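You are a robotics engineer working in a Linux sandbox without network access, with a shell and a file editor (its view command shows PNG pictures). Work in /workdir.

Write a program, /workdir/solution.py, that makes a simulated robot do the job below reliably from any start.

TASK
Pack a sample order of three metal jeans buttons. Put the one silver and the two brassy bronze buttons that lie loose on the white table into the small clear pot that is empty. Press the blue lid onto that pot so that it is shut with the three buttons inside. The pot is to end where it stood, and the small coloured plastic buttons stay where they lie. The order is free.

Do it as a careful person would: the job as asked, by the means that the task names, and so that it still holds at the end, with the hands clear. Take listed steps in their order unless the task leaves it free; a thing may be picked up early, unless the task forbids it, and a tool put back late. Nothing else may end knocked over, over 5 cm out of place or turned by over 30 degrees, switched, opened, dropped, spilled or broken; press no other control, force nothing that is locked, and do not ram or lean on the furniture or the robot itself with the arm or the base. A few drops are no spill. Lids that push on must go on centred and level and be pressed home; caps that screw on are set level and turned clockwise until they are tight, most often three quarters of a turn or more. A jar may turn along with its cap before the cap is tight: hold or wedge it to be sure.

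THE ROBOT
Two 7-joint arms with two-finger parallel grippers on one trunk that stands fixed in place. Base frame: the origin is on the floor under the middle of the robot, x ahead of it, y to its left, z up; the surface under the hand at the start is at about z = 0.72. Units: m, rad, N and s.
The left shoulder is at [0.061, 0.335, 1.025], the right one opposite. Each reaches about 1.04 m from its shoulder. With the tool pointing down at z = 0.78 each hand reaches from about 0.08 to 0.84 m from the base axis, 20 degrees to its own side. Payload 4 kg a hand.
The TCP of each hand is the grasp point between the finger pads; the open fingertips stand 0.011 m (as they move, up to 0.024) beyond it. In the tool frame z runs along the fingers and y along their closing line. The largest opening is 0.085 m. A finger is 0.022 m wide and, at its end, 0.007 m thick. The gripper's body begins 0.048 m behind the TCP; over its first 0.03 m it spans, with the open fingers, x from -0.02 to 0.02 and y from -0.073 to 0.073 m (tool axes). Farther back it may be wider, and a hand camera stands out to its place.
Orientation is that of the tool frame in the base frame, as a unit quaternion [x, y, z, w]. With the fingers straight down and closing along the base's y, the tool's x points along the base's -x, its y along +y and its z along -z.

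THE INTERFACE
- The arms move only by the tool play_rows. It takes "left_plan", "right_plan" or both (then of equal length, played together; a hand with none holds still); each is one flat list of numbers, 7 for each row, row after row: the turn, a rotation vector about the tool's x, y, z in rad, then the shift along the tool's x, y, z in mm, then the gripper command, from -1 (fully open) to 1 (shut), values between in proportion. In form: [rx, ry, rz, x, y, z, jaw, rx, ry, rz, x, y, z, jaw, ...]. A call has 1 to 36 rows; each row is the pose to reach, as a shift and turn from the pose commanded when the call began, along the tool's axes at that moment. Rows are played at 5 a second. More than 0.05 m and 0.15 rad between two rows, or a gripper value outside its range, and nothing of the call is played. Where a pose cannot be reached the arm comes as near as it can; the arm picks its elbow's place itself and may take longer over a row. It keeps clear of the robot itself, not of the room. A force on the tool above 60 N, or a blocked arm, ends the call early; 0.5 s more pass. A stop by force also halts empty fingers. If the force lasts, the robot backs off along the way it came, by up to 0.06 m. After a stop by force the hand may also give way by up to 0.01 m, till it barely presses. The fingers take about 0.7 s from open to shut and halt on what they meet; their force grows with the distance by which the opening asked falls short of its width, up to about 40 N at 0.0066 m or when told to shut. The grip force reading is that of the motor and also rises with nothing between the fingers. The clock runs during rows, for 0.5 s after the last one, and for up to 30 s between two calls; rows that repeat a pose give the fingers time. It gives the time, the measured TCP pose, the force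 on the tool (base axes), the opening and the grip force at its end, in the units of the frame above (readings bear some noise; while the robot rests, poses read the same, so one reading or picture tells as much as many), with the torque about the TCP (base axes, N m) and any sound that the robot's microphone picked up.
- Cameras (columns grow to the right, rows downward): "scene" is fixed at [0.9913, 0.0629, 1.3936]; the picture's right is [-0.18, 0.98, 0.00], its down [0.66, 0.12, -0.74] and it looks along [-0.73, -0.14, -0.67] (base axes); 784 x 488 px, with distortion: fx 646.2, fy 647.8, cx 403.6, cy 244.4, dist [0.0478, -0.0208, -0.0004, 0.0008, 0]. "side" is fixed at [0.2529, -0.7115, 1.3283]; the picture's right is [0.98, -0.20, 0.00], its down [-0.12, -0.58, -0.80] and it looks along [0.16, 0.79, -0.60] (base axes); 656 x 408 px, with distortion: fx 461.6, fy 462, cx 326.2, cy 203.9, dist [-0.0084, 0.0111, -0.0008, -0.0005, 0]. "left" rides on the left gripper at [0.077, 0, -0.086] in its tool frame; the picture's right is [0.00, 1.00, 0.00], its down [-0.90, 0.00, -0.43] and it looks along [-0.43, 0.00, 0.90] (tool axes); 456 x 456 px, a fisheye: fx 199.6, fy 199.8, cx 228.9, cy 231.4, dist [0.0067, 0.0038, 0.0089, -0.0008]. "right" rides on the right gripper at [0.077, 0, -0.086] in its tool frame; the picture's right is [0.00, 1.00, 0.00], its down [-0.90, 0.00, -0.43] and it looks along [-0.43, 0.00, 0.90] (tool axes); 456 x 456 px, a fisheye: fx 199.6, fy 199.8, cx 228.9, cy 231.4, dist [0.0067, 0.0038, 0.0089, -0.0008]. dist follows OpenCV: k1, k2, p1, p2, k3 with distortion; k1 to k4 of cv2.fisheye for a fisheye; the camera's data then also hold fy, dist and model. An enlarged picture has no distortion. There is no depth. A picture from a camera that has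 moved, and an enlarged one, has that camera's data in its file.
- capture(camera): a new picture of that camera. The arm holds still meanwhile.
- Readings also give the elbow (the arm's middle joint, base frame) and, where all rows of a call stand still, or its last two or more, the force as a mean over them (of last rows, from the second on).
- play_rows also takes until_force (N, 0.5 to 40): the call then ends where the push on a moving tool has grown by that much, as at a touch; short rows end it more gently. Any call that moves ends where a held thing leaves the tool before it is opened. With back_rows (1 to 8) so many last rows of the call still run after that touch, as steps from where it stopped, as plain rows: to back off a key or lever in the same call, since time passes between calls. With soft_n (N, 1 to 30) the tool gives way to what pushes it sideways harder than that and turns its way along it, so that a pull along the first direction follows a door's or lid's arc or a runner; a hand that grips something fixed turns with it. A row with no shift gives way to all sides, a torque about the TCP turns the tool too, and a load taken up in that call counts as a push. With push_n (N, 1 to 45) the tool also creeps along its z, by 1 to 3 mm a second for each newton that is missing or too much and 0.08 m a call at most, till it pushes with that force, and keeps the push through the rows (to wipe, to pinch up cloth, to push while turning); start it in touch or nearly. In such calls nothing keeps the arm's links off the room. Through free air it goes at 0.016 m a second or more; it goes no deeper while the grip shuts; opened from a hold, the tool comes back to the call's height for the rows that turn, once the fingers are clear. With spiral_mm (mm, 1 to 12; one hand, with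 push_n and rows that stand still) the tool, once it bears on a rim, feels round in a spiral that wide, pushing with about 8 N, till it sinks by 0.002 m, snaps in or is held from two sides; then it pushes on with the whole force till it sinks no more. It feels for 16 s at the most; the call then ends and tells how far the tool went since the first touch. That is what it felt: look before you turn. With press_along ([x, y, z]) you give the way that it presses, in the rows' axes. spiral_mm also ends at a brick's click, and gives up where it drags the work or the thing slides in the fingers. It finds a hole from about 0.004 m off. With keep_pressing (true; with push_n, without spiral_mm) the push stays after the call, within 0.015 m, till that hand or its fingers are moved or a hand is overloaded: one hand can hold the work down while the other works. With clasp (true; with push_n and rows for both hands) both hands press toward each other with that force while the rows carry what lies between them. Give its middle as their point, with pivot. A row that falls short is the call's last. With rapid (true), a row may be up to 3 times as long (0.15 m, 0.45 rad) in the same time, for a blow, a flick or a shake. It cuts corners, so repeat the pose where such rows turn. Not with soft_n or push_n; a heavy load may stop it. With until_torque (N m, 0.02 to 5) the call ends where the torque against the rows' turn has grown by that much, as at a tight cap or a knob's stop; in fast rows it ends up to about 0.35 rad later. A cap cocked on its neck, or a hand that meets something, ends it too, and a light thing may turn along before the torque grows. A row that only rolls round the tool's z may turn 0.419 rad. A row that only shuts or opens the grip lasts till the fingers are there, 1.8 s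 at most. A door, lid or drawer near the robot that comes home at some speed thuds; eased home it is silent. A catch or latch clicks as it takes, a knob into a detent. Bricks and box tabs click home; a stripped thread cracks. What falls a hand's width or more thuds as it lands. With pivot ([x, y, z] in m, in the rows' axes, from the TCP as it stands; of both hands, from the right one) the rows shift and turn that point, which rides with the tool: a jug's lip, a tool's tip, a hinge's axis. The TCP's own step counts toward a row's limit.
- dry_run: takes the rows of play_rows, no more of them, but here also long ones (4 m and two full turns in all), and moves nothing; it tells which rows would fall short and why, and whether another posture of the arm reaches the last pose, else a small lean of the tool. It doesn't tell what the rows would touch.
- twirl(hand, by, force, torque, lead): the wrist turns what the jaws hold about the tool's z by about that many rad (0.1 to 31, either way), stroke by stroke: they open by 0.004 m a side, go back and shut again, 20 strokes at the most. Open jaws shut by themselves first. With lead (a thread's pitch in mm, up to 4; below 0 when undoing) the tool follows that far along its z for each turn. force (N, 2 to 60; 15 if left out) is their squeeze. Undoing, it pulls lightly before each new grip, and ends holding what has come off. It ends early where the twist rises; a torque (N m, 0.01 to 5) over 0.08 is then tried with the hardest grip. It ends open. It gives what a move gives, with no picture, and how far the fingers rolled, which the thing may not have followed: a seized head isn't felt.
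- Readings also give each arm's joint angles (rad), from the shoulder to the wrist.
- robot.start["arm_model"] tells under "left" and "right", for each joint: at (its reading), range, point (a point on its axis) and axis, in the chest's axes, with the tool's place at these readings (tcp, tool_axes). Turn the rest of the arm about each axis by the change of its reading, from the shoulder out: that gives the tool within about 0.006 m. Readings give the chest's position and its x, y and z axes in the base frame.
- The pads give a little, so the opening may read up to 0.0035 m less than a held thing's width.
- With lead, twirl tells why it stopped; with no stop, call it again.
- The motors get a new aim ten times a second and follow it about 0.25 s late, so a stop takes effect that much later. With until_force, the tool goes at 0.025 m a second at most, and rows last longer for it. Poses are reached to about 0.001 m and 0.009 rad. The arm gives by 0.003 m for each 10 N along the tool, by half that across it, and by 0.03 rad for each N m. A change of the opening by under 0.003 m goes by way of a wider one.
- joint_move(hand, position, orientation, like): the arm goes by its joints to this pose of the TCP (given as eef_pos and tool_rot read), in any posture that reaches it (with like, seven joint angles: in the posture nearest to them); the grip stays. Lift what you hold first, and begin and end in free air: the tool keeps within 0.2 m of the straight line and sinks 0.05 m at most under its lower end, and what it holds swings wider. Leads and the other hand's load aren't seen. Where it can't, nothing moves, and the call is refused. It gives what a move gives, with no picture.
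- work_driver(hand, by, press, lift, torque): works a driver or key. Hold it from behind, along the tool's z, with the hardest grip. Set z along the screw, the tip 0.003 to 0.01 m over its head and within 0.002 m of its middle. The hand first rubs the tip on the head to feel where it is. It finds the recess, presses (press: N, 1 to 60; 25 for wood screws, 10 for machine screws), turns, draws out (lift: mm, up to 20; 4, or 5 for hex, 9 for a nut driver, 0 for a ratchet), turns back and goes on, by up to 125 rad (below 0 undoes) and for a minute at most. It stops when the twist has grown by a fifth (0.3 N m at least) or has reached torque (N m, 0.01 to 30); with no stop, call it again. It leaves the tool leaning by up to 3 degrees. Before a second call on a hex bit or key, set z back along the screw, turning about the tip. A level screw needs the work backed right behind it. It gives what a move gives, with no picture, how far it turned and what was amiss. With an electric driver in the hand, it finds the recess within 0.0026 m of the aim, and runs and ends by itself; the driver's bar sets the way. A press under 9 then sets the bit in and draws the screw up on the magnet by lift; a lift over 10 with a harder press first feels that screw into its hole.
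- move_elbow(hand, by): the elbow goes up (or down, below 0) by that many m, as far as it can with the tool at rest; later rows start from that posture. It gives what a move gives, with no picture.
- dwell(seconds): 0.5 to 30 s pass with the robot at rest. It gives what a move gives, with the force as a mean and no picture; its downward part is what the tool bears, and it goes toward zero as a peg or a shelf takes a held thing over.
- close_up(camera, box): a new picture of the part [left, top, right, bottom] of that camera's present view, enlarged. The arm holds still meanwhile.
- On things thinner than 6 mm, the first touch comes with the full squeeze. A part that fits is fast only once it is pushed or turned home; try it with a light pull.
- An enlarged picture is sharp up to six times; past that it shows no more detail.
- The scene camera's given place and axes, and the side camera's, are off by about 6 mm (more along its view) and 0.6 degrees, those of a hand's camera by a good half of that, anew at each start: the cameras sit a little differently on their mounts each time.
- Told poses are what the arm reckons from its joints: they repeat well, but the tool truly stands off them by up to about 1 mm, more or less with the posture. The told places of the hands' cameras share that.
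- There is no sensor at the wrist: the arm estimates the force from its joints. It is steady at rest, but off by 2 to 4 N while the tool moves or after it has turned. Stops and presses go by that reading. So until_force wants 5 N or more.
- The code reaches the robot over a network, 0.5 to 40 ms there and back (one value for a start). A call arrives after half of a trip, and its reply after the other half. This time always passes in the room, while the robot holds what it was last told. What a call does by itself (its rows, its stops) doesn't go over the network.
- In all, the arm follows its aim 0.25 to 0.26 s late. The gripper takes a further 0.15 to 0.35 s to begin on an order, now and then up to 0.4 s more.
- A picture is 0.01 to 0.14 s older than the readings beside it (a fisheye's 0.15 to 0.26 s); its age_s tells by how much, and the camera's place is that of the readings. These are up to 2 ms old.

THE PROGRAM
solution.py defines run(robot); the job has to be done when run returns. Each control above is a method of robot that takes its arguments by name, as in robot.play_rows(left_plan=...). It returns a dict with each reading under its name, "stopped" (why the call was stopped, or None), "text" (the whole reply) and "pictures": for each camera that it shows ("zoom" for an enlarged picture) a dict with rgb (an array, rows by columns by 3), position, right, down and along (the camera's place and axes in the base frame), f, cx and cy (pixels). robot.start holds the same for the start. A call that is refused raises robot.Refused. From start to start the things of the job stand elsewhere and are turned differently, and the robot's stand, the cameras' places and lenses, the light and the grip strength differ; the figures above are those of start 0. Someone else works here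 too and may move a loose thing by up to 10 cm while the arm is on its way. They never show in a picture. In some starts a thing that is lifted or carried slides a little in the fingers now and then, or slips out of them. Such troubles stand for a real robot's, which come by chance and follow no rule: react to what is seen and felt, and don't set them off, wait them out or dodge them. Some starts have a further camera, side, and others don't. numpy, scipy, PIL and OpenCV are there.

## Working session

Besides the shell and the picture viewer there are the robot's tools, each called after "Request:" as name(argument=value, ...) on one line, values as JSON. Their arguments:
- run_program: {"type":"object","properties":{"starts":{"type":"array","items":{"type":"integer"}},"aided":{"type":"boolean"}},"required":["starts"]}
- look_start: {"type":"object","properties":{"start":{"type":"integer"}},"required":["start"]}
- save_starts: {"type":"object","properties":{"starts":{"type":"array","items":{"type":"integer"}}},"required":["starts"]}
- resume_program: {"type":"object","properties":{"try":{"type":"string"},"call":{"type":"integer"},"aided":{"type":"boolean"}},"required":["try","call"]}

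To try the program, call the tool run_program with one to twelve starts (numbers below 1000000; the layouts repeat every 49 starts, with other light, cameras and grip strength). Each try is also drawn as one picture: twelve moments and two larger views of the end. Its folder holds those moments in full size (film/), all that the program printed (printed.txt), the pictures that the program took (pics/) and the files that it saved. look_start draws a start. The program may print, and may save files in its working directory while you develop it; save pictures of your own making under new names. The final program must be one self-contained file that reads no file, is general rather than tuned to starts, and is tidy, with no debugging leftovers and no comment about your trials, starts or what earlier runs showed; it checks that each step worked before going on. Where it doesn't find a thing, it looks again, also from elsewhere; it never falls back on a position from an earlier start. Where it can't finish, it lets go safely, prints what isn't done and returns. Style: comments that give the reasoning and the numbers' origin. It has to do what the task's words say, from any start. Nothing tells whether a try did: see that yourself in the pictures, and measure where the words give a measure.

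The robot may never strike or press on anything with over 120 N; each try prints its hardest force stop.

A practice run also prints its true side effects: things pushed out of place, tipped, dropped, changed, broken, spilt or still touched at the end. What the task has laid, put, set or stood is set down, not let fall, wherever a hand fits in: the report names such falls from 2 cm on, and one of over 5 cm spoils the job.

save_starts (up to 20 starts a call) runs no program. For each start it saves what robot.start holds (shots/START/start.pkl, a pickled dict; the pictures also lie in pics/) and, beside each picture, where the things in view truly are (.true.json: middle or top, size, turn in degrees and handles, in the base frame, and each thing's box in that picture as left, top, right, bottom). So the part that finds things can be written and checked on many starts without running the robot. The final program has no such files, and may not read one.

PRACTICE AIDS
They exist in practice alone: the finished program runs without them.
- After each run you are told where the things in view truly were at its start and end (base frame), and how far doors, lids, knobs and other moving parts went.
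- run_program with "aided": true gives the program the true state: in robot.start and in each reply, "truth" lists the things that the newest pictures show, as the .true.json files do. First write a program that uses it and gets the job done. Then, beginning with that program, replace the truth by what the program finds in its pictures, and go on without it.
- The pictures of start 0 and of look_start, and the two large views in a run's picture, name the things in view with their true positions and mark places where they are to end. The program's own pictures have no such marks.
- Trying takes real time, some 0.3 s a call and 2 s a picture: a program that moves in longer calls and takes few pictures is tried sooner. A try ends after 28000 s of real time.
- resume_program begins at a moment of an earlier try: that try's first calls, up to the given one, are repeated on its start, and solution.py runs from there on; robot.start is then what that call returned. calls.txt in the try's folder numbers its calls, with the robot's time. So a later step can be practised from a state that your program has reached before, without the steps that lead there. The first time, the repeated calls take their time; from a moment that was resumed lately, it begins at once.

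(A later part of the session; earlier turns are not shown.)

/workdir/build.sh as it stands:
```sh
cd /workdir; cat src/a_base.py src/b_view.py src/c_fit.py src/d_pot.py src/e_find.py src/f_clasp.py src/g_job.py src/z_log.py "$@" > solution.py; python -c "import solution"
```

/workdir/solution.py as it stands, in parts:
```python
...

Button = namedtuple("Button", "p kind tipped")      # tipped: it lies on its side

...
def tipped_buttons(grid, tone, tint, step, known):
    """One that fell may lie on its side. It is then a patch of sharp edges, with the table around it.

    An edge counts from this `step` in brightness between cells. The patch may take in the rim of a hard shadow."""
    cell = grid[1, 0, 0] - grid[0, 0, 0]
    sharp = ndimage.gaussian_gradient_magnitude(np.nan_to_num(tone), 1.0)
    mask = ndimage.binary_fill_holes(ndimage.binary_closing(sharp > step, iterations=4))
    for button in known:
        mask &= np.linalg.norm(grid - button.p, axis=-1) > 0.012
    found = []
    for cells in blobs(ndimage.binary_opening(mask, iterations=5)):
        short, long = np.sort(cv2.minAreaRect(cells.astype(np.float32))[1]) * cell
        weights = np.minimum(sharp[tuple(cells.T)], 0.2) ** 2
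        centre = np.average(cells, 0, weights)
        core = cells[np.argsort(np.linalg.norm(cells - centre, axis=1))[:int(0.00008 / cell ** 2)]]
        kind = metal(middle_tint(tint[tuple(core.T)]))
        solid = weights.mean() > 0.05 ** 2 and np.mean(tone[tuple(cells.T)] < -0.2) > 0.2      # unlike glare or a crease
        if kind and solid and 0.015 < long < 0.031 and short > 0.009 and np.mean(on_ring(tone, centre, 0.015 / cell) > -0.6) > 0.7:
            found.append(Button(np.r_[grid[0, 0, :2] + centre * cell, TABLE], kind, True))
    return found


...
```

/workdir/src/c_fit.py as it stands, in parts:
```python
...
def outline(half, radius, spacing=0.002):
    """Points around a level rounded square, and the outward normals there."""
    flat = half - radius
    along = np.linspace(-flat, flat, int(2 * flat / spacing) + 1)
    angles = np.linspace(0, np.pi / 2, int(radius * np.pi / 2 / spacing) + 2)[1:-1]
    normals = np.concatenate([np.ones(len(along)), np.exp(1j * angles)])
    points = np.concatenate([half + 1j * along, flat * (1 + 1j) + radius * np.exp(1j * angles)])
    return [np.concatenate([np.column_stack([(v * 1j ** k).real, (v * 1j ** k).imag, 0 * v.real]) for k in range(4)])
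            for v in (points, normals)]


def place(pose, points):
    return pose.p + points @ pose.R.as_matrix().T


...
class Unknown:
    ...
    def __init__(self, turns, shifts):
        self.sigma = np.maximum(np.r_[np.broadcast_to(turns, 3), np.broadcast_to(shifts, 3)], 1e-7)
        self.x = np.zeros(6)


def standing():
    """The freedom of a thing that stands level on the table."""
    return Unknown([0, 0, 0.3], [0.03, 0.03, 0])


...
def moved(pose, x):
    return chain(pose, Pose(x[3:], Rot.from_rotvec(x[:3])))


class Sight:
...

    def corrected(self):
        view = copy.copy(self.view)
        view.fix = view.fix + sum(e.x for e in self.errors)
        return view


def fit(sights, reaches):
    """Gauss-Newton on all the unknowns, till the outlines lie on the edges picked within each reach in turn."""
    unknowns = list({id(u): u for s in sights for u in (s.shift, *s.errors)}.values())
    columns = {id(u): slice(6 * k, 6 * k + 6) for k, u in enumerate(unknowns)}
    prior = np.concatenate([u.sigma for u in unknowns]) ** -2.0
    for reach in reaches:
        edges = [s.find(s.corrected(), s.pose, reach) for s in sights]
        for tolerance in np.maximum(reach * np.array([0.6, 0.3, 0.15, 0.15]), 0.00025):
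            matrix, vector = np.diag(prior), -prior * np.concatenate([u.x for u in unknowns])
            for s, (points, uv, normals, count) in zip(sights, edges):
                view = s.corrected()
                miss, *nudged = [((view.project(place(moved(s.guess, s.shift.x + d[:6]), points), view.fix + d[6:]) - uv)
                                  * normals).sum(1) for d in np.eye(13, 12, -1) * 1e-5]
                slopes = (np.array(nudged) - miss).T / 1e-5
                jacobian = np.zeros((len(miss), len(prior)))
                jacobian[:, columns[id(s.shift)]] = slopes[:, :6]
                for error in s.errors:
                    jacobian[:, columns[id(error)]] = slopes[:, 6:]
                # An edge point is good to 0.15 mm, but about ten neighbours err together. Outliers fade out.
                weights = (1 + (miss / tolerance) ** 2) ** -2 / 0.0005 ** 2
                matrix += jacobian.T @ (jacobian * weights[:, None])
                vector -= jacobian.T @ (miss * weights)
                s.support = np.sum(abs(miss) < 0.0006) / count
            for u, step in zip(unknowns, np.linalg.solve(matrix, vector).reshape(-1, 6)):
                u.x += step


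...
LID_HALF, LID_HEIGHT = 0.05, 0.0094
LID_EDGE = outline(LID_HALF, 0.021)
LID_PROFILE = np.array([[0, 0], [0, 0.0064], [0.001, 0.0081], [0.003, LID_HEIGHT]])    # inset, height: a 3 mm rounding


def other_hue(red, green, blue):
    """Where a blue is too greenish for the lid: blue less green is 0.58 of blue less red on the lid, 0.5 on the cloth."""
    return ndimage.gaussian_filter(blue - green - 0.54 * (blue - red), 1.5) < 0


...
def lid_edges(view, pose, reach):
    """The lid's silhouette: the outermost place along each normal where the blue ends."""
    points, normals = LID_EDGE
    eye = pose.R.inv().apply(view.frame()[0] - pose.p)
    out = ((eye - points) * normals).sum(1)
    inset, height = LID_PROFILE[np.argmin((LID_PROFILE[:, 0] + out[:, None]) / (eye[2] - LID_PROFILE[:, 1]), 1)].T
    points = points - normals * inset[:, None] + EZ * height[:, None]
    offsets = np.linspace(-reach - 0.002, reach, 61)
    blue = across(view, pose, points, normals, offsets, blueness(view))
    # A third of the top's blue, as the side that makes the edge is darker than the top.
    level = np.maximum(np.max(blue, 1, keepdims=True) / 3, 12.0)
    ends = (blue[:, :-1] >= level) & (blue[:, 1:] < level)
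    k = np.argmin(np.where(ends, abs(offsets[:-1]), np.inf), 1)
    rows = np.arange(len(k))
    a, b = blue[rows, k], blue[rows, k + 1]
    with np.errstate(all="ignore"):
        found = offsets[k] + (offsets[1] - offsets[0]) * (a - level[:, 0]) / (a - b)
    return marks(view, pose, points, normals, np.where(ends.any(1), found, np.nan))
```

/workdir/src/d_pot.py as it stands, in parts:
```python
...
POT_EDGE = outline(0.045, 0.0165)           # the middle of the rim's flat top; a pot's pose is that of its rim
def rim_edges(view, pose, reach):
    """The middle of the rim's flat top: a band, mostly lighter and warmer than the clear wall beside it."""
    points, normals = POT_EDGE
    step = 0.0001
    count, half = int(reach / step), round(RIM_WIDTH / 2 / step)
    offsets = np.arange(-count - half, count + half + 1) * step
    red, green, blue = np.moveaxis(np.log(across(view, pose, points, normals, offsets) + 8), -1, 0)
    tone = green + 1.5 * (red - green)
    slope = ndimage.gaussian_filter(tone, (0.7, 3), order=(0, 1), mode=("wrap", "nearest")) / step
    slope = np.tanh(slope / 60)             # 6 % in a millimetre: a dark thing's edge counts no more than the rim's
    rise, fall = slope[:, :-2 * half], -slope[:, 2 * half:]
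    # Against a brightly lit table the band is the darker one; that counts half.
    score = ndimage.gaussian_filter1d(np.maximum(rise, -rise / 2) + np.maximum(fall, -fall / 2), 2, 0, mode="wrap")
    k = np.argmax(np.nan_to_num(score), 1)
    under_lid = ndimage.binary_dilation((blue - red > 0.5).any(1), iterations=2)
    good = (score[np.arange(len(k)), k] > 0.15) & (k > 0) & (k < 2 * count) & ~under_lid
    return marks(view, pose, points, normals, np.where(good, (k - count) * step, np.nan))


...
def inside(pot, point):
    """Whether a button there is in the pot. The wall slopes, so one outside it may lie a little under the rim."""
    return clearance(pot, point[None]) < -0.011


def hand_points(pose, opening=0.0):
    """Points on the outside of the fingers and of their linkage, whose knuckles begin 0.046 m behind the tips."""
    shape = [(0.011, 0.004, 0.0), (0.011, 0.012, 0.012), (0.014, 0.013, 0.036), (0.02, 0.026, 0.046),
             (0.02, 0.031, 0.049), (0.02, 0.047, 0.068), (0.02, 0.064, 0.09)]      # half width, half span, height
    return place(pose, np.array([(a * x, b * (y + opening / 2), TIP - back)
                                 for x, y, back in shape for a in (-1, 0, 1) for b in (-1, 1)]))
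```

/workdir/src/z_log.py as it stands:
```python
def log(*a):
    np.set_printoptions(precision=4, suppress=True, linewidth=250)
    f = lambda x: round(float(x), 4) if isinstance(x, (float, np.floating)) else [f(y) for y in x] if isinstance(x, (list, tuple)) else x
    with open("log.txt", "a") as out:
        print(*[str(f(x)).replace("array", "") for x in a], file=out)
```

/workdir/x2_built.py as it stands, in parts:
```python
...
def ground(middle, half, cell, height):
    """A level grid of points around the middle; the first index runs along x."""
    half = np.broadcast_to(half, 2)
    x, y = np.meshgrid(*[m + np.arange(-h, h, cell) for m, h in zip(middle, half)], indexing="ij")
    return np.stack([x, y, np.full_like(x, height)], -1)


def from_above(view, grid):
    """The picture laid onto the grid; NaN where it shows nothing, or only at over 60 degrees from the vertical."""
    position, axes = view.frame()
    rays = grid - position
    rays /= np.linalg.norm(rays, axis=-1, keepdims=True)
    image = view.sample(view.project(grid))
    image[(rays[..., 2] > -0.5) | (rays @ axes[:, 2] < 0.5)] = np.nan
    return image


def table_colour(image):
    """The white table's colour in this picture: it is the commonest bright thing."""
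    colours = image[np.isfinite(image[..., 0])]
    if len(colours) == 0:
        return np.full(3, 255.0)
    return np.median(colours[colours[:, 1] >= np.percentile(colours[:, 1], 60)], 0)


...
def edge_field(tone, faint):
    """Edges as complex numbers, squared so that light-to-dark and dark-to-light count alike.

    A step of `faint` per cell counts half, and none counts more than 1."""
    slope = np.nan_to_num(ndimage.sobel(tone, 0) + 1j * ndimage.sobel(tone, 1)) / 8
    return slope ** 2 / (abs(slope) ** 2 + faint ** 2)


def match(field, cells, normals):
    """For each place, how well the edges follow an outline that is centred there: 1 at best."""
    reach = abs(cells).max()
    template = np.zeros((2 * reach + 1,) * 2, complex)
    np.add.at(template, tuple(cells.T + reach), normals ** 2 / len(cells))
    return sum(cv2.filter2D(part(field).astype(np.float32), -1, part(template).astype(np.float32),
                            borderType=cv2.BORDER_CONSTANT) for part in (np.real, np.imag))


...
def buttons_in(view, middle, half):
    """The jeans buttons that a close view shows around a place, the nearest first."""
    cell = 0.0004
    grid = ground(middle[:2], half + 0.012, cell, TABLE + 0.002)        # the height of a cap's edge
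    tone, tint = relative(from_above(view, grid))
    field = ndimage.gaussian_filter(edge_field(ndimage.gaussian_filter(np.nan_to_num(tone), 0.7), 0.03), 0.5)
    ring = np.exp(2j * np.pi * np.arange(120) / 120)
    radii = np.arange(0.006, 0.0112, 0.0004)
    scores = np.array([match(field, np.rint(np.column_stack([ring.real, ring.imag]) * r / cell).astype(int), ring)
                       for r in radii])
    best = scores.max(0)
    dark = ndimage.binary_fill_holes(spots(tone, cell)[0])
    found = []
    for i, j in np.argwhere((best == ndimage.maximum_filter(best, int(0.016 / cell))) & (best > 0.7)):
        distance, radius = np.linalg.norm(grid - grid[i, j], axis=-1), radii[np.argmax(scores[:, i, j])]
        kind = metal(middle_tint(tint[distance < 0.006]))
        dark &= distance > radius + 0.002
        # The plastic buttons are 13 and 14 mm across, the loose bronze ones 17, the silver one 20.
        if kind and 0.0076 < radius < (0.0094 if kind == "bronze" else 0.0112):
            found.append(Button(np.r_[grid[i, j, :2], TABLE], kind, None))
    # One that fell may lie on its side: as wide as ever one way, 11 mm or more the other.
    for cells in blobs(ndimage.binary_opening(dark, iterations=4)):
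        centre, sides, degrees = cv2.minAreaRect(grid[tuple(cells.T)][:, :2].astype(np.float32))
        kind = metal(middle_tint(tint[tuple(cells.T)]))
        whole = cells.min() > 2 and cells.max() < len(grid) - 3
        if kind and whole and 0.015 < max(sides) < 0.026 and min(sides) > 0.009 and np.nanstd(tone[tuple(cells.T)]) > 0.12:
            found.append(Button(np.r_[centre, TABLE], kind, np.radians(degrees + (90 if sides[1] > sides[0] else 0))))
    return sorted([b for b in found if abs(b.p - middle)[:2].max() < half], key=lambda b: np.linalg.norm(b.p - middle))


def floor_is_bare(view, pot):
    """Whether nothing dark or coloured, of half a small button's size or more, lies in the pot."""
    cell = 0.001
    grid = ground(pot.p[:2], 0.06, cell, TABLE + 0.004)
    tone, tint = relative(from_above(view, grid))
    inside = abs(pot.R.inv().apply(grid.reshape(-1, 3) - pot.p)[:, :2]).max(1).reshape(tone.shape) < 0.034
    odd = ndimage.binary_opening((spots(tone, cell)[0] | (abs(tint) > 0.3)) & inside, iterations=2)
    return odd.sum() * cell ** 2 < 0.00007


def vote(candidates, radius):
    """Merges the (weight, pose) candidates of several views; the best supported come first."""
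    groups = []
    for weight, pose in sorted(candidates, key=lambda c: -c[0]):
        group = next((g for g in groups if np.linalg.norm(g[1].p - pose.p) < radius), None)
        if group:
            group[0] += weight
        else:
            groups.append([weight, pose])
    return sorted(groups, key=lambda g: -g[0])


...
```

View /workdir/v/a.png

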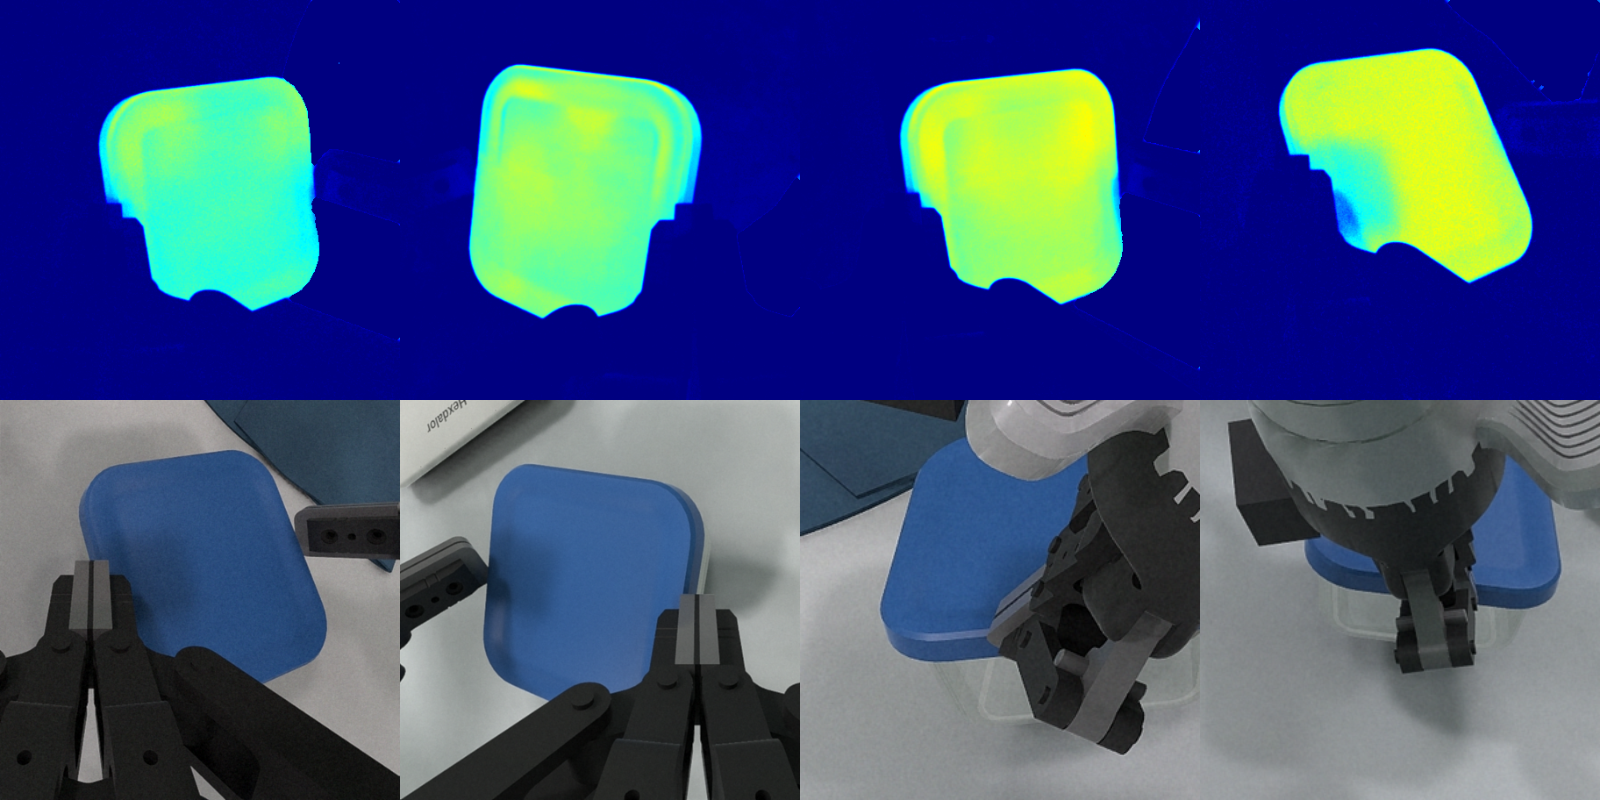

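```bash
cd /workdir; cp -r src src_034
cat > src/a_base.py <<'E'
"""Pack three metal jeans buttons into the empty clear pot and press the blue lid onto it.

1. Each hand's camera looks at the lid from six sides, which tells how the camera sits on its mount.
2. Pictures of the whole table show the empty pot and the loose buttons.
3. A hand takes each button by its shank and sets it down in the pot. A look into the pot counts them.
4. The lid is wider than a hand opens, so both hands carry it between them and hook it over the rim.
5. One hand presses on it till it snaps home.

Each step is checked by sight or touch and raises Trouble if it has not worked. The robot then sets down what it
holds, looks again and goes on from what it sees. Units are m, rad and N. The robot's figures are those of its
description; the sizes and colours of the things are measured on them. Where they lie is always taken from pictures.
"""
import copy
import itertools
from collections import Counter, namedtuple
from functools import partial

import cv2
import numpy as np
from scipy import ndimage
from scipy.spatial.transform import Rotation as Rot

# ---------------------------------------------------------------- the robot
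EZ = np.array([0.0, 0.0, 1.0])
TABLE = 0.72                                # as told; a hand feels for it before it grips
SIDE = {"left": 1, "right": -1}
OTHER = {"left": "right", "right": "left"}
SHOULDER = {h: np.array([0.061, 0.335 * s, 1.025]) for h, s in SIDE.items()}
WRIST = np.array([0.0, 0.0, -0.31])         # the wrist's centre in the tool frame, from the arm model
REACH = (0.25, 0.695)                       # shoulder to wrist; the elbow's stops are at 0.235 and 0.735
CAMERA = np.array([0.077, 0.0, -0.086])     # a hand's camera in the tool frame
CAMERA_AXES = np.array([[0.0, -0.903, -0.43], [1.0, 0.0, 0.0], [0.0, -0.43, 0.903]])    # columns: right, down, along
MAX_OPENING = 0.085
TIP = 0.0237                                # the fingertips beyond the TCP, nearly shut
TIP_HALF = (0.011, 0.0042)                  # half the width and half the thickness of the shut fingers' end
# Fingers down and camera away from the robot: the last joint is then near the middle of its range.
FORWARD = Rot.from_quat([1.0, 0.0, 0.0, 0.0])
POSTURE = [0.0, 0.4, -0.3, 1.5, 0.1, 1.3, -0.3]     # elbow up; the readings are mirrored, so it serves both arms
PARK = {h: np.array([0.36, 0.44 * s, 0.98]) for h, s in SIDE.items()}       # outside its own shoulder, and high

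Pose = namedtuple("Pose", "p R")


class Trouble(Exception):
    """A step did not work out."""


def unit(v):
    return v / np.linalg.norm(v)


def apart(a, b):
    """The distance between two points, seen from above."""
    return np.linalg.norm((a - b)[:2])


def turn(angle):
    """A rotation about the vertical."""
    return Rot.from_rotvec([0.0, 0.0, angle])


def quarter(angle):
    """The same heading of a square, within 45 degrees of zero."""
    return (angle + np.pi / 4) % (np.pi / 2) - np.pi / 4


def half_turn(angle):
    """The same heading of a pair of fingers, within 90 degrees of zero."""
    return 2 * quarter(angle / 2)


def heading(R):
    x = R.apply([1.0, 0.0, 0.0])
    return np.arctan2(x[1], x[0])


def slant(R):
    """The angle between a frame's z and the vertical."""
    return np.arccos(min(1.0, abs(R.apply(EZ)[2])))


def chain(a, b):
    """Pose b, given in the frame a, in a's parent frame."""
    return Pose(a.p + a.R.apply(b.p), a.R * b.R)


def inverse(a):
    return Pose(-a.R.inv().apply(a.p), a.R.inv())


def raised(pose, by):
    return Pose(pose.p + by * EZ, pose.R)


def at_height(pose, height):
    return Pose(np.r_[pose.p[:2], height], pose.R)


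def short_of(target, distance, height):
    """A pose that far before the target, along the target's x, at that height."""
    return at_height(Pose(target.p - target.R.apply([distance, 0.0, 0.0]), target.R), height)


def between(a, b, step, step_turn=0.12):
    """Poses from a (left out) to b, no farther apart than the steps; they start and end gently."""
    rotvec = (a.R.inv() * b.R).as_rotvec()
    n = max(np.linalg.norm(b.p - a.p) / step, np.linalg.norm(rotvec) / step_turn)
    n = max(1, int(np.ceil(n * 1.25)))
    s = np.arange(1, n + 1) / n
    s = s - 0.25 * np.sin(2 * np.pi * s) / (2 * np.pi)      # steepest in the middle, by the 1.25 above
    return [Pose(a.p + (b.p - a.p) * k, a.R * Rot.from_rotvec(rotvec * k)) for k in s]


def stretch(hand, pose):
    """The distance from the shoulder to the wrist's centre at this pose of the tool."""
    return np.linalg.norm(pose.p + pose.R.apply(WRIST) - SHOULDER[hand])


def leaned(hand, pose, pivot):
    """The pose, leaned about the pivot toward the shoulder or away from it by just as much as the reach needs."""
    axis = unit(np.cross(EZ, SHOULDER[hand] - pivot)) * (1 if stretch(hand, pose) > REACH[0] else -1)
    for degrees in range(46):
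        lean = Rot.from_rotvec(axis * np.radians(degrees))
        result = Pose(pivot + lean.apply(pose.p - pivot), lean * pose.R)
        if REACH[0] <= stretch(hand, result) <= REACH[1]:
            break
    return result


def upright(hand, tips, yaw):
    """The fingertips at this point and the camera on the side of that heading, as upright as the reach allows."""
    return leaned(hand, Pose(tips + TIP * EZ, turn(yaw) * FORWARD), tips)


def bearing(hand, point):
    """The heading from the shoulder to a point. A hand that faces this way leans about its closing line."""
    x, y, _ = point - SHOULDER[hand]
    return np.arctan2(y, x)


def handier(*points):
    """The hand that works at all these points with the least lean, else the nearer one."""
    def effort(hand):
        return sum(slant(upright(hand, p, 0.0).R) + 0.01 * np.linalg.norm(p - SHOULDER[hand]) for p in points)

    return min(SIDE, key=effort)


class Arms:
    """Moves in base coordinates. Rows count from the commanded pose, so that pose is kept here.

    A `step` is the way per row, at five rows a second; a row may go 0.05 m and 0.15 rad at most."""

    def __init__(self, robot):
        self.robot = robot
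        self.reply = robot.start
        self.aim = {h: self.measured(h) for h in SIDE}
        self.jaw = {h: -1.0 for h in SIDE}
        self.sounds = []

    def measured(self, hand):
        return Pose(np.array(self.reply[hand + "_eef_pos"]), Rot.from_quat(self.reply[hand + "_tool_rot"]))

    def opening(self, hand):
        return self.reply[hand + "_opening"]

    def set_opening(self, hand, width):
        """The opening that the next rows ask for."""
        self.jaw[hand] = float(np.clip(1 - 2 * width / MAX_OPENING, -1, 1))

    def rows(self, plans):
        args = {}
        for hand, poses in plans.items():
            steps = [chain(inverse(self.aim[hand]), pose) for pose in poses]
            args[hand + "_plan"] = [float(x) for s in steps for x in (*s.R.as_rotvec(), *s.p * 1000, self.jaw[hand])]
        return args

    def reachable(self, plans):
        return "fall short" not in self.robot.dry_run(**self.rows(plans))["text"]

    def play(self, plans, **options):
        """Plays poses for one hand or both, 36 to a call. Returns True if an asked-for touch ended them."""
        count = len(next(iter(plans.values())))
        for first in range(0, count, 36):
            part = {h: poses[first:first + 36] for h, poses in plans.items()}
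            self.reply = self.robot.play_rows(**self.rows(part), **options)
            if self.reply.get("heard"):
                self.sounds.append(str(self.reply["heard"]))
            stopped = self.reply["stopped"]
            if stopped or "out of reach" in self.reply["text"]:
                self.aim.update({h: self.measured(h) for h in part})
                if stopped and "as was asked" in stopped:
                    return True
                raise Trouble(stopped or "a pose was out of reach")
            self.aim.update({h: poses[-1] for h, poses in part.items()})
        return False

    def move(self, targets, step=0.045, hold=0):
        """Straight lines to the targets (by hand), then `hold` rows at rest."""
        plans = {h: between(self.aim[h], pose, step) for h, pose in targets.items()}
        count = max(len(poses) for poses in plans.values()) + hold
        self.play({h: poses + [poses[-1]] * (count - len(poses)) for h, poses in plans.items()})

    def path(self, hand, stops, step=0.045, hold=0, **options):
        """Straight lines through the stops, then `hold` rows at rest."""
        poses = [q for a, b in zip([self.aim[hand], *stops], stops) for q in between(a, b, step)]
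        return self.play({hand: poses + poses[-1:] * hold}, **options)

    def travel(self, hand, pose, hold=0):
        """To a pose, by way of a height where the fingers clear the tallest thing on the table, a tub of 0.09 m."""
        start = self.aim[hand]
        if apart(pose.p, start.p) < 0.02 and (start.R.inv() * pose.R).magnitude() < 0.3:
            self.path(hand, [pose], hold=hold)
            return
        up, over = (at_height(p, max(p.p[2], TABLE + 0.14)) for p in (start, pose))
        if self.reachable({hand: [up, *between(up, over, 0.15, 0.6)]}):
            self.path(hand, [up, over, pose], hold=hold)
        else:                               # the straight line passes too near the shoulder
            self.rise([hand])
            self.swing(hand, raised(over, 0.04))
            self.path(hand, [pose], hold=hold)

    def grip(self, hand, width):
        self.set_opening(hand, width)
        self.play({hand: [self.aim[hand]] * 3})

    def take_stock(self, hand):
        """At rest in free air: counts the next moves from the measured place, which cancels the arm's shortfall."""
        self.aim[hand] = Pose(self.measured(hand).p, self.aim[hand].R)

    def lower(self, hand, pose):
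        """Slowly down to a pose. Returns True if something is in the way; 7 N is clear of the reading's 4 N error."""
        return self.path(hand, [pose], step=0.006, until_force=7)

    def feel(self, hand, pose):
        """Down to a pose where the fingers should touch, and up to 0.01 m beyond it, since the arm gives.

        Returns how far above the pose they touched, or None. Rows of 1 mm keep the overshoot to 3 N."""
        touched = (self.path(hand, [raised(pose, 0.003)], step=0.006, until_force=8)
                   or self.path(hand, [raised(pose, -0.01)], step=0.001, until_force=6))
        return self.measured(hand).p[2] - pose.p[2] if touched else None

    def rise(self, hands):
        """High enough for a swing, in which the tool may sink by 0.05 m."""
        self.move({h: at_height(self.aim[h], max(self.aim[h].p[2], TABLE + 0.16)) for h in hands})

    def swing(self, hand, pose):
        """By the joints, into the standard posture. This also makes the kept aim exact again."""
        try:
            self.reply = self.robot.joint_move(hand=hand, position=pose.p.tolist(),
                                               orientation=pose.R.as_quat().tolist(), like=POSTURE)
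        except self.robot.Refused:
            self.path(hand, [pose])
            return
        arrived = np.linalg.norm(self.measured(hand).p - pose.p) < 0.003
        self.aim[hand] = pose if arrived else self.measured(hand)
        if not arrived:
            raise Trouble(self.reply["stopped"] or "the arm did not arrive")

    def park(self, hand):
        """Out of the other arm's way."""
        if np.linalg.norm(self.aim[hand].p - PARK[hand]) < 1e-6:
            return
        if self.aim[hand].p[2] < TABLE + 0.16:
            try:
                self.rise([hand])
            except Trouble:                 # at a joint's stop; the swing gets it out of that, if it is above the pots
                if self.aim[hand].p[2] < TABLE + 0.1:
                    raise
        self.swing(hand, Pose(PARK[hand], FORWARD))
E
cat > src/b_view.py <<'E'


# ---------------------------------------------------------------- pictures
def pixels(camera, local):
    """The pixel positions of points given in the camera's axes, by OpenCV's lens models."""
    x, y, z = np.moveaxis(local, -1, 0)
    if camera.get("model") == "fisheye":
        r = np.hypot(x, y) + 1e-12
        theta = np.arctan2(r, z)
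        scale = theta * np.polyval(np.r_[np.asarray(camera["dist"])[::-1], 1.0], theta ** 2) / r
        x, y = x * scale, y * scale
    else:
        z = np.maximum(z, 1e-4)
        x, y = x / z, y / z
        if camera.get("dist") is not None:
            k1, k2, p1, p2, k3 = camera["dist"]
            r2 = np.minimum(x * x + y * y, 1.5)     # the polynomial holds only inside the picture
            k = 1 + r2 * (k1 + r2 * (k2 + r2 * k3))
            x, y = x * k + 2 * p1 * x * y + p2 * (r2 + 2 * x * x), y * k + p1 * (r2 + 2 * y * y) + 2 * p2 * x * y
    return np.stack([camera["cx"] + camera["f"] * x, camera["cy"] + camera.get("fy", camera["f"]) * y], -1)


class View:
    """A picture with its camera. `fix` is the camera's mounting error: a turn and a shift in its own axes."""

    def __init__(self, picture, fix=None):
        self.rgb = np.asarray(picture["rgb"])[:, :, :3].astype(np.float32)
        self.data = picture
        self.fix = np.zeros(6) if fix is None else fix

    def frame(self, fix=None):
        """The camera's true place and axes."""
        fix = self.fix if fix is None else fix
        axes = np.column_stack([self.data[k] for k in ("right", "down", "along")])
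        return self.data["position"] + axes @ fix[3:], axes @ Rot.from_rotvec(fix[:3]).as_matrix()

    def project(self, points, fix=None):
        position, axes = self.frame(fix)
        return pixels(self.data, (np.asarray(points) - position) @ axes)

    def sample(self, uv, image=None):
        """The colours, or the values of an image made from them, at pixel positions; NaN outside the picture."""
        image = self.rgb if image is None else image
        grid = uv.reshape(-1, uv.shape[-2], 2).astype(np.float32)
        values = cv2.remap(image, grid[..., 0], grid[..., 1], cv2.INTER_LINEAR,
                           borderMode=cv2.BORDER_CONSTANT, borderValue=(np.nan,) * 4)
        return values.reshape(uv.shape[:-1] + image.shape[2:])


def viewpoint(hand, target, distance, yaw=0.0, lean=(0.0, 0.0)):
    """A pose whose camera sees the target from that distance, in the part of the picture that the fingers leave free.

    The optical axis is 25 degrees off the tool's z; a ray 13 degrees off it passes well above the fingertips."""
    R = Rot.from_rotvec([*lean, 0.0]) * turn(yaw) * FORWARD
    ray = np.array([-np.sin(np.radians(13)), 0.0, np.cos(np.radians(13))])
    return leaned(hand, Pose(target - R.apply(CAMERA + distance * ray), R), target)


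class Eyes:
    """Takes pictures."""

    def __init__(self, arms):
        self.arms = arms
        self.fix = {h: np.zeros(6) for h in SIDE}

    def view(self, hand, picture):
        # Placed by the tool's reading, so that what the camera finds and where the fingers go err alike.
        tool = self.arms.measured(hand)
        return View({**picture, "position": tool.p + tool.R.apply(CAMERA)}, self.fix[hand])

    def wide(self, hand):
        return self.view(hand, self.arms.robot.capture(camera=hand)["pictures"][hand])

    def fixed(self):
        """New pictures from the cameras in the room."""
        names = [name for name in self.arms.robot.start["pictures"] if name not in SIDE]
        return [View(self.arms.robot.capture(camera=name)["pictures"][name]) for name in names]

    def close(self, hand, centre, radius):
        """An enlarged picture of the level disc of that radius around the centre."""
        lens, tool = self.arms.robot.start["pictures"][hand], self.arms.measured(hand)
        angles = np.linspace(0, 2 * np.pi, 24)
        ring = centre + radius * np.column_stack([np.cos(angles), np.sin(angles), 0 * angles])
        uv = pixels(lens, (tool.R.inv().apply(ring - tool.p) - CAMERA) @ CAMERA_AXES)
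        size = np.array(np.shape(lens["rgb"])[1::-1])
        # The outer eighth of a fisheye's picture would take up most of an undistorted crop.
        low = np.clip(uv.min(0), 0.12 * size, 0.8 * size)
        high = np.clip(uv.max(0), low + 24, 0.88 * size)
        reply = self.arms.robot.close_up(camera=hand, box=[int(v) for v in (*low, *high)])
        return self.view(hand, reply["pictures"]["zoom"])

    def look_from(self, hand, pose, centre, radius):
        # Two rows at rest: the arm follows 0.25 s late, and the picture is up to 0.26 s old.
        self.arms.travel(hand, pose, hold=2)
        return self.close(hand, centre, radius)
E
python - <<'E'
p='src/c_fit.py'; s=open(p).read()
def rep(a,b):
    global s
    assert a in s,a
    s=s.replace(a,b)
rep('''    return [np.concatenate([np.column_stack([(v * 1j ** k).real, (v * 1j ** k).imag, 0 * v.real]) for k in range(4)])
            for v in (points, normals)]
''','''    around = [np.concatenate([v * 1j ** k for k in range(4)]) for v in (points, normals)]
    return [np.column_stack([v.real, v.imag, np.zeros(len(v))]) for v in around]
''')
rep('''        self.sigma = np.maximum(''','''        self.sigma = np.maximum(''')
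rep('''    """The freedom of a thing that stands level on the table."""''','''    """The freedom of a thing that stands level on the table, from a rough sighting."""''')
rep('''    def corrected(self):
        view = copy.copy(self.view)
        view.fix = view.fix + sum(e.x for e in self.errors)
        return view
''','''    def corrected(self):
        view = copy.copy(self.view)
        view.fix = view.fix + sum(e.x for e in self.errors)
        return view

    def misses(self, points, uv, normals):
        """How far the model's points are off their edges, and how that changes with the shift and with the errors."""
        view, tiny = self.corrected(), 1e-5
        poses = [(moved(self.guess, self.shift.x + d[:6]), view.fix + d[6:]) for d in np.eye(13, 12, -1) * tiny]
        miss, *nudged = [((view.project(place(pose, points), fix) - uv) * normals).sum(1) for pose, fix in poses]
        return miss, (np.array(nudged) - miss).T / tiny
''')
rep('''                view = s.corrected()
                miss, *nudged = [((view.project(place(moved(s.guess, s.shift.x + d[:6]), points), view.fix + d[6:]) - uv)
                                  * normals).sum(1) for d in np.eye(13, 12, -1) * 1e-5]
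                slopes = (np.array(nudged) - miss).T / 1e-5
''','''                miss, slopes = s.misses(points, uv, normals)
''')
rep('''                s.support = np.sum(abs(miss) < 0.0006) / count
''','''                s.support = np.sum(abs(miss) < 4 * 0.00015) / count
''')
rep('''LID_PROFILE = np.array([[0, 0], [0, 0.0064], [0.001, 0.0081], [0.003, LID_HEIGHT]])    # inset, height: a 3 mm rounding
''','''# Its side, as inset and height: upright, with a 3 mm rounding at the top.
LID_PROFILE = np.array([[0, 0], [0, 0.0064], [0.001, 0.0081], [0.003, LID_HEIGHT]])
''')
rep('''    """Where a blue is too greenish for the lid: blue less green is 0.58 of blue less red on the lid, 0.5 on the cloth."""''',
'''    """Where a blue is too greenish: blue less green is 0.58 of blue less red on the lid, and 0.5 on the cloth."""''')
rep('''    out = ((eye - points) * normals).sum(1)
    inset, height = LID_PROFILE[np.argmin((LID_PROFILE[:, 0] + out[:, None]) / (eye[2] - LID_PROFILE[:, 1]), 1)].T
''','''    # The silhouette is made by that point of the side's profile which the camera sees farthest out.
    out = ((eye - points) * normals).sum(1)
    inset, height = LID_PROFILE[np.argmin((LID_PROFILE[:, 0] + out[:, None]) / (eye[2] - LID_PROFILE[:, 1]), 1)].T
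''')
rep('''    # A third of the top's blue, as the side that makes the edge is darker than the top.
''','''    # A third of the top's blue, as the side that makes the edge is darker than the top; 12 is above the grain.
''')
open(p,'w').write(s)

p='src/d_pot.py'; s=open(p).read()
rep('''    tone = green + 1.5 * (red - green)
''','''    tone = green + 1.5 * (red - green)      # in logs, so that shade changes nothing
''')
rep('''    """Whether a button there is in the pot. The wall slopes, so one outside it may lie a little under the rim."""
''','''    """Whether a button there is in the pot. The wall slopes: its foot is 0.011 m inside the rim."""
''')
rep('''    shape = [(0.011, 0.004, 0.0), (0.011, 0.012, 0.012), (0.014, 0.013, 0.036), (0.02, 0.026, 0.046),
             (0.02, 0.031, 0.049), (0.02, 0.047, 0.068), (0.02, 0.064, 0.09)]      # half width, half span, height
''','''    # Half the width, half the span when shut, and the way back from the tips.
    shape = [(0.011, 0.004, 0.0), (0.011, 0.012, 0.012), (0.014, 0.013, 0.036), (0.02, 0.026, 0.046),
             (0.02, 0.031, 0.049), (0.02, 0.047, 0.068), (0.02, 0.064, 0.09)]
''')
open(p,'w').write(s)
E
cat > src/e_find.py <<'E'


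# ---------------------------------------------------------------- searching the table
Button = namedtuple("Button", "p kind tipped")      # tipped: it lies on its side


def ground(middle, half, cell, height):
    """A level grid of points around the middle; the first index runs along x."""
    half = np.broadcast_to(half, 2)
    x, y = np.meshgrid(*[m + np.arange(-h, h, cell) for m, h in zip(middle, half)], indexing="ij")
    return np.stack([x, y, np.full_like(x, height)], -1)


def cell_size(grid):
    return grid[1, 0, 0] - grid[0, 0, 0]


def on_table(grid, index):
    """The point of the table under an index into the grid, which need not be whole."""
    return np.r_[grid[0, 0, :2] + np.asarray(index) * cell_size(grid), TABLE]


def from_above(view, grid):
    """The picture laid onto the grid; NaN where it shows nothing, or only at over 60 degrees from the vertical."""
    position, axes = view.frame()
    rays = grid - position
    rays /= np.linalg.norm(rays, axis=-1, keepdims=True)
    image = view.sample(view.project(grid))
    image[(rays[..., 2] > -0.5) | (rays @ axes[:, 2] < 0.5)] = np.nan
    return image


def table_colour(image):
    """The white table's colour in this picture: it is the commonest bright thing."""
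    colours = image[np.isfinite(image[..., 0])]
    if len(colours) == 0:
        return np.full(3, 255.0)
    return np.median(colours[colours[:, 1] >= np.percentile(colours[:, 1], 60)], 0)


def relative(image):
    """Against the table's colour, as logs of ratios: the tone, and the tint (real part red, imaginary part blue).

    So a camera's brightness and colour cast drop out, and -0.2 means a fifth darker than the table."""
    red, green, blue = np.moveaxis(np.log(image + 4) - np.log(table_colour(image) + 4), -1, 0)
    return green, red - green + 1j * (blue - green)


def metal(tints, slack=0.0):
    """Silver mirrors the grey room. Bronze lacks a third of the blue and has a little more red than green."""
    tint = np.median(tints.real) + 1j * np.median(tints.imag)
    if abs(tint) < 0.16 + slack:
        return "silver"
    if tint.imag < -0.2 + slack and -0.05 - slack < tint.real < -0.7 * tint.imag + slack:
        return "bronze"
    return None


def blobs(mask):
    """The indices of each connected patch."""
    labels, _ = ndimage.label(mask)
    return [np.argwhere(labels[box] == k + 1) + [s.start for s in box]
            for k, box in enumerate(ndimage.find_objects(labels))]


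def on_ring(image, middle, radius):
    """The image on a circle, which is given in cells; NaN outside the image."""
    angles = np.linspace(0, 2 * np.pi, 24, endpoint=False)
    at = [middle[0] + radius * np.cos(angles), middle[1] + radius * np.sin(angles)]
    return ndimage.map_coordinates(image, at, order=0, cval=np.nan)


def edge_field(tone, faint):
    """Edges as complex numbers, squared so that light-to-dark and dark-to-light count alike.

    A step of `faint` per cell counts half, and none counts more than 1."""
    slope = np.nan_to_num(ndimage.sobel(tone, 0) + 1j * ndimage.sobel(tone, 1)) / 8
    return slope ** 2 / (abs(slope) ** 2 + faint ** 2)


def match(field, cells, normals):
    """For each place, how well the edges follow an outline that is centred there: 1 at best."""
    reach = abs(cells).max()
    template = np.zeros((2 * reach + 1,) * 2, complex)
    np.add.at(template, tuple(cells.T + reach), normals ** 2 / len(cells))
    return sum(cv2.filter2D(part(field).astype(np.float32), -1, part(template).astype(np.float32),
                            borderType=cv2.BORDER_CONSTANT) for part in (np.real, np.imag))


def spots(tone, cell):
    """Where something under 0.03 m is a fifth darker than the table around it, and that table's tone."""
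    tone = np.nan_to_num(tone, nan=-3.0)
    # A median keeps the edges of shadows and of big things. OpenCV wants bytes for one this wide.
    levels = np.clip(tone * 64 + 200, 0, 255).astype(np.uint8)
    around = (cv2.medianBlur(levels, int(0.04 / cell) | 1) - 200.0) / 64
    return ndimage.binary_closing((tone - around < -0.2) & (around > -0.9), iterations=round(0.003 / cell)), around


def lid_candidates(view, grid):
    """Blue patches of the lid's size and shape, as (weight, pose). The grid is at half the lid's height."""
    image = from_above(view, grid)
    red, green, blue = np.moveaxis(np.nan_to_num(image / table_colour(image)), -1, 0)
    # Even in its highlights the lid has a fifth less red than blue.
    mask = ndimage.binary_opening((red < 0.8 * blue) & (blue > 0.2) & ~other_hue(red, green, blue), iterations=2)
    found = []
    for cells in blobs(ndimage.binary_fill_holes(mask)):
        middle, sides, degrees = cv2.minAreaRect(grid[tuple(cells.T)][:, :2].astype(np.float32))
        area = len(cells) * cell_size(grid) ** 2
        # Rounded corners leave out 4 % of the square; a slanted view adds up to 0.01 m of the lid's side.
        miss = max(abs(np.array(sides) - 0.102)) / 0.02 + abs(area / 0.01 - 1) / 0.3
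        if miss < 1.5:
            foot = np.r_[middle, grid[0, 0, 2] - LID_HEIGHT / 2]
            found.append((1.6 - miss, Pose(foot, turn(quarter(np.radians(degrees))))))
    return found


def pot_candidates(view, grid):
    """Places where faint edges line up to all four sides of a rim, as (weight, pose). The grid is at its height."""
    cell = cell_size(grid)
    tone, tint = relative(from_above(view, grid))
    # A clear pot leaves the table's colour nearly as it is, unlike the lid, the paper or the floor.
    clear = ndimage.binary_erosion((tone > -0.7) & (ndimage.uniform_filter(np.nan_to_num(abs(tint)), 3) < 0.09))
    field = ndimage.gaussian_filter(edge_field(tone, 0.007) * clear, 0.001 / cell)
    angles, rims = np.radians(np.arange(-45, 45, 4)), []        # half a step moves a corner by about one cell
    for angle in angles:
        points, normals = (turn(angle).apply(v) for v in POT_EDGE)
        rims.append((np.rint(points[:, :2] / cell).astype(int), normals[:, 0] + 1j * normals[:, 1]))
    scores = [match(field, *rim) for rim in rims]
    best, which = np.max(scores, 0), np.argmax(scores, 0)
    found = []
    for i, j in np.argwhere((best == ndimage.maximum_filter(best, int(0.015 / cell))) & (best > 0.1)):
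        cells, normals = rims[which[i, j]]
        agree = (ndimage.map_coordinates(field, (cells + [i, j]).T, order=0) / normals ** 2).real
        # The weaker half of its eight stretches: two creases that cross make a corner, but no rim.
        score = np.sort([part.mean() for part in np.array_split(agree, 8)])[:4].mean()
        if score > 0.1:
            found.append((score, Pose(grid[i, j].copy(), turn(angles[which[i, j]]))))
    return found


def button_candidates(view, grid):
    """Small things that lie alone on the table, as (weight, pose); a weight of 1 leaves no doubt."""
    cell = cell_size(grid)
    tone, tint = relative(from_above(view, grid))
    mask, around = spots(tone, cell)
    found = []
    for cells in blobs(mask):
        middle, radius = cv2.minEnclosingCircle(cells.astype(np.float32))
        # From half a button's radius to twice that, since highlights take away and shadows add.
        if not 0.005 < radius * cell < 0.019 or len(cells) < 0.25 * np.pi * radius ** 2:
            continue
        tones, tints = (on_ring(image, middle, radius + 0.005 / cell) for image in (tone, abs(tint)))
        free = np.mean((tones > around[tuple(cells[0])] - 0.25) & (tints < 0.1))
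        if free <= 0.55:
            continue
        # Less free table around it: a button at the table's edge, but more often the corner of something big.
        weight = 1.0 if free > 0.8 else 0.3
        # Plastic is green or magenta, and print is smaller than a button: they go to the end of the queue.
        if metal(tint[tuple(cells.T)], 0.08) is None:
            weight *= 0.1
        if len(cells) * cell ** 2 < 0.00014:
            weight *= 0.4
        found.append((weight, Pose(on_table(grid, middle), turn(0))))
    return found


def vote(candidates, radius):
    """Merges the (weight, pose) candidates of several views; the best supported come first."""
    groups = []
    for weight, pose in sorted(candidates, key=lambda c: -c[0]):
        group = next((g for g in groups if apart(g[1].p, pose.p) < radius), None)
        if group:
            group[0] += weight
        else:
            groups.append([weight, pose])
    return sorted(groups, key=lambda g: -g[0])


def best_near(candidates, point, within):
    """The pose of the weightiest (weight, pose) candidate that lies near the point, or None."""
    near = [c for c in candidates if apart(c[1].p, point) < within]
    return max(near, key=lambda c: c[0])[1] if near else None


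def flat_buttons(grid, tone, tint):
    """Those that lie flat show a circle: 17 mm across in bronze, 20 mm in silver.

    The plastic buttons are 13 and 14 mm across, and the bronze ones in the sorting pots 20 mm."""
    cell = cell_size(grid)
    field = ndimage.gaussian_filter(edge_field(ndimage.gaussian_filter(np.nan_to_num(tone), 0.7), 0.03), 0.5)
    ring = np.exp(2j * np.pi * np.arange(120) / 120)
    radii = np.arange(0.006, 0.0112, 0.0004)
    scores = np.array([match(field, np.rint(np.column_stack([ring.real, ring.imag]) * r / cell).astype(int), ring)
                       for r in radii])
    best, found = scores.max(0), []
    for i, j in np.argwhere((best == ndimage.maximum_filter(best, int(0.016 / cell))) & (best > 0.7)):
        kind = metal(tint[np.linalg.norm(grid - grid[i, j], axis=-1) < 0.006])
        radius = radii[np.argmax(scores[:, i, j])]
        if kind and radius > 0.0076:
            kind = "big bronze" if kind == "bronze" and radius > 0.0094 else kind
            found.append(Button(on_table(grid, (i, j)), kind, False))
    return found


def tipped_buttons(grid, tone, tint, step, known):
    """One that fell may lie on its side. It is then a patch of sharp edges, with the table around it.

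    An edge counts from this `step` in tone between cells. The `known` buttons are left out."""
    cell = cell_size(grid)
    sharp = ndimage.gaussian_gradient_magnitude(np.nan_to_num(tone), 1.0)
    mask = ndimage.binary_fill_holes(ndimage.binary_closing(sharp > step, iterations=4))
    for button in known:
        mask &= np.linalg.norm(grid - button.p, axis=-1) > 0.012
    found = []
    for cells in blobs(ndimage.binary_opening(mask, iterations=5)):
        weights = np.clip(sharp[tuple(cells.T)], 1e-6, 0.2) ** 2
        centre = np.average(cells, 0, weights)
        core = cells[np.argsort(np.linalg.norm(cells - centre, axis=1))[:int(np.pi * (0.005 / cell) ** 2)]]
        kind = metal(tint[tuple(core.T)])
        # As wide as ever one way and 11 mm the other; the rim of a hard shadow adds up to 11 mm.
        short, long = np.sort(cv2.minAreaRect(cells.astype(np.float32))[1]) * cell
        sized = 0.015 < long < 0.031 and short > 0.009
        # A crease has no sharp edges to speak of, and glare no dark parts.
        solid = weights.mean() > 0.05 ** 2 and np.mean(tone[tuple(cells.T)] < -0.2) > 0.2
        if kind and sized and solid and np.mean(on_ring(tone, centre, 0.015 / cell) > -0.6) > 0.7:
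            found.append(Button(on_table(grid, centre), kind, True))
    return found


def buttons_in(view, middle, half):
    """The jeans buttons that a close view shows around a place, the nearest first."""
    grid = ground(middle[:2], half + 0.018, 0.0004, TABLE + 0.002)      # at the height of a cap's edge
    tone, tint = relative(from_above(view, grid))
    found = flat_buttons(grid, tone, tint)
    for step in (0.06, 0.03):               # the first leaves out most shadows, the second still finds pale silver
        found += tipped_buttons(grid, tone, tint, step, found)
    return sorted([b for b in found if abs(b.p - middle)[:2].max() < half], key=lambda b: apart(b.p, middle))


def floor_is_bare(view, pot):
    """Whether nothing dark or coloured, of half a small button's size or more, lies in the pot."""
    cell = 0.001
    grid = ground(pot.p[:2], 0.06, cell, TABLE + 0.004)
    tone, tint = relative(from_above(view, grid))
    floor = abs(pot.R.inv().apply(grid.reshape(-1, 3) - pot.p)[:, :2]).max(1).reshape(tone.shape) < 0.034
    odd = ndimage.binary_opening((spots(tone, cell)[0] | (abs(tint) > 0.3)) & floor, iterations=2)
    return odd.sum() * cell ** 2 < 0.00007
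E
```

```text
(no output)
```

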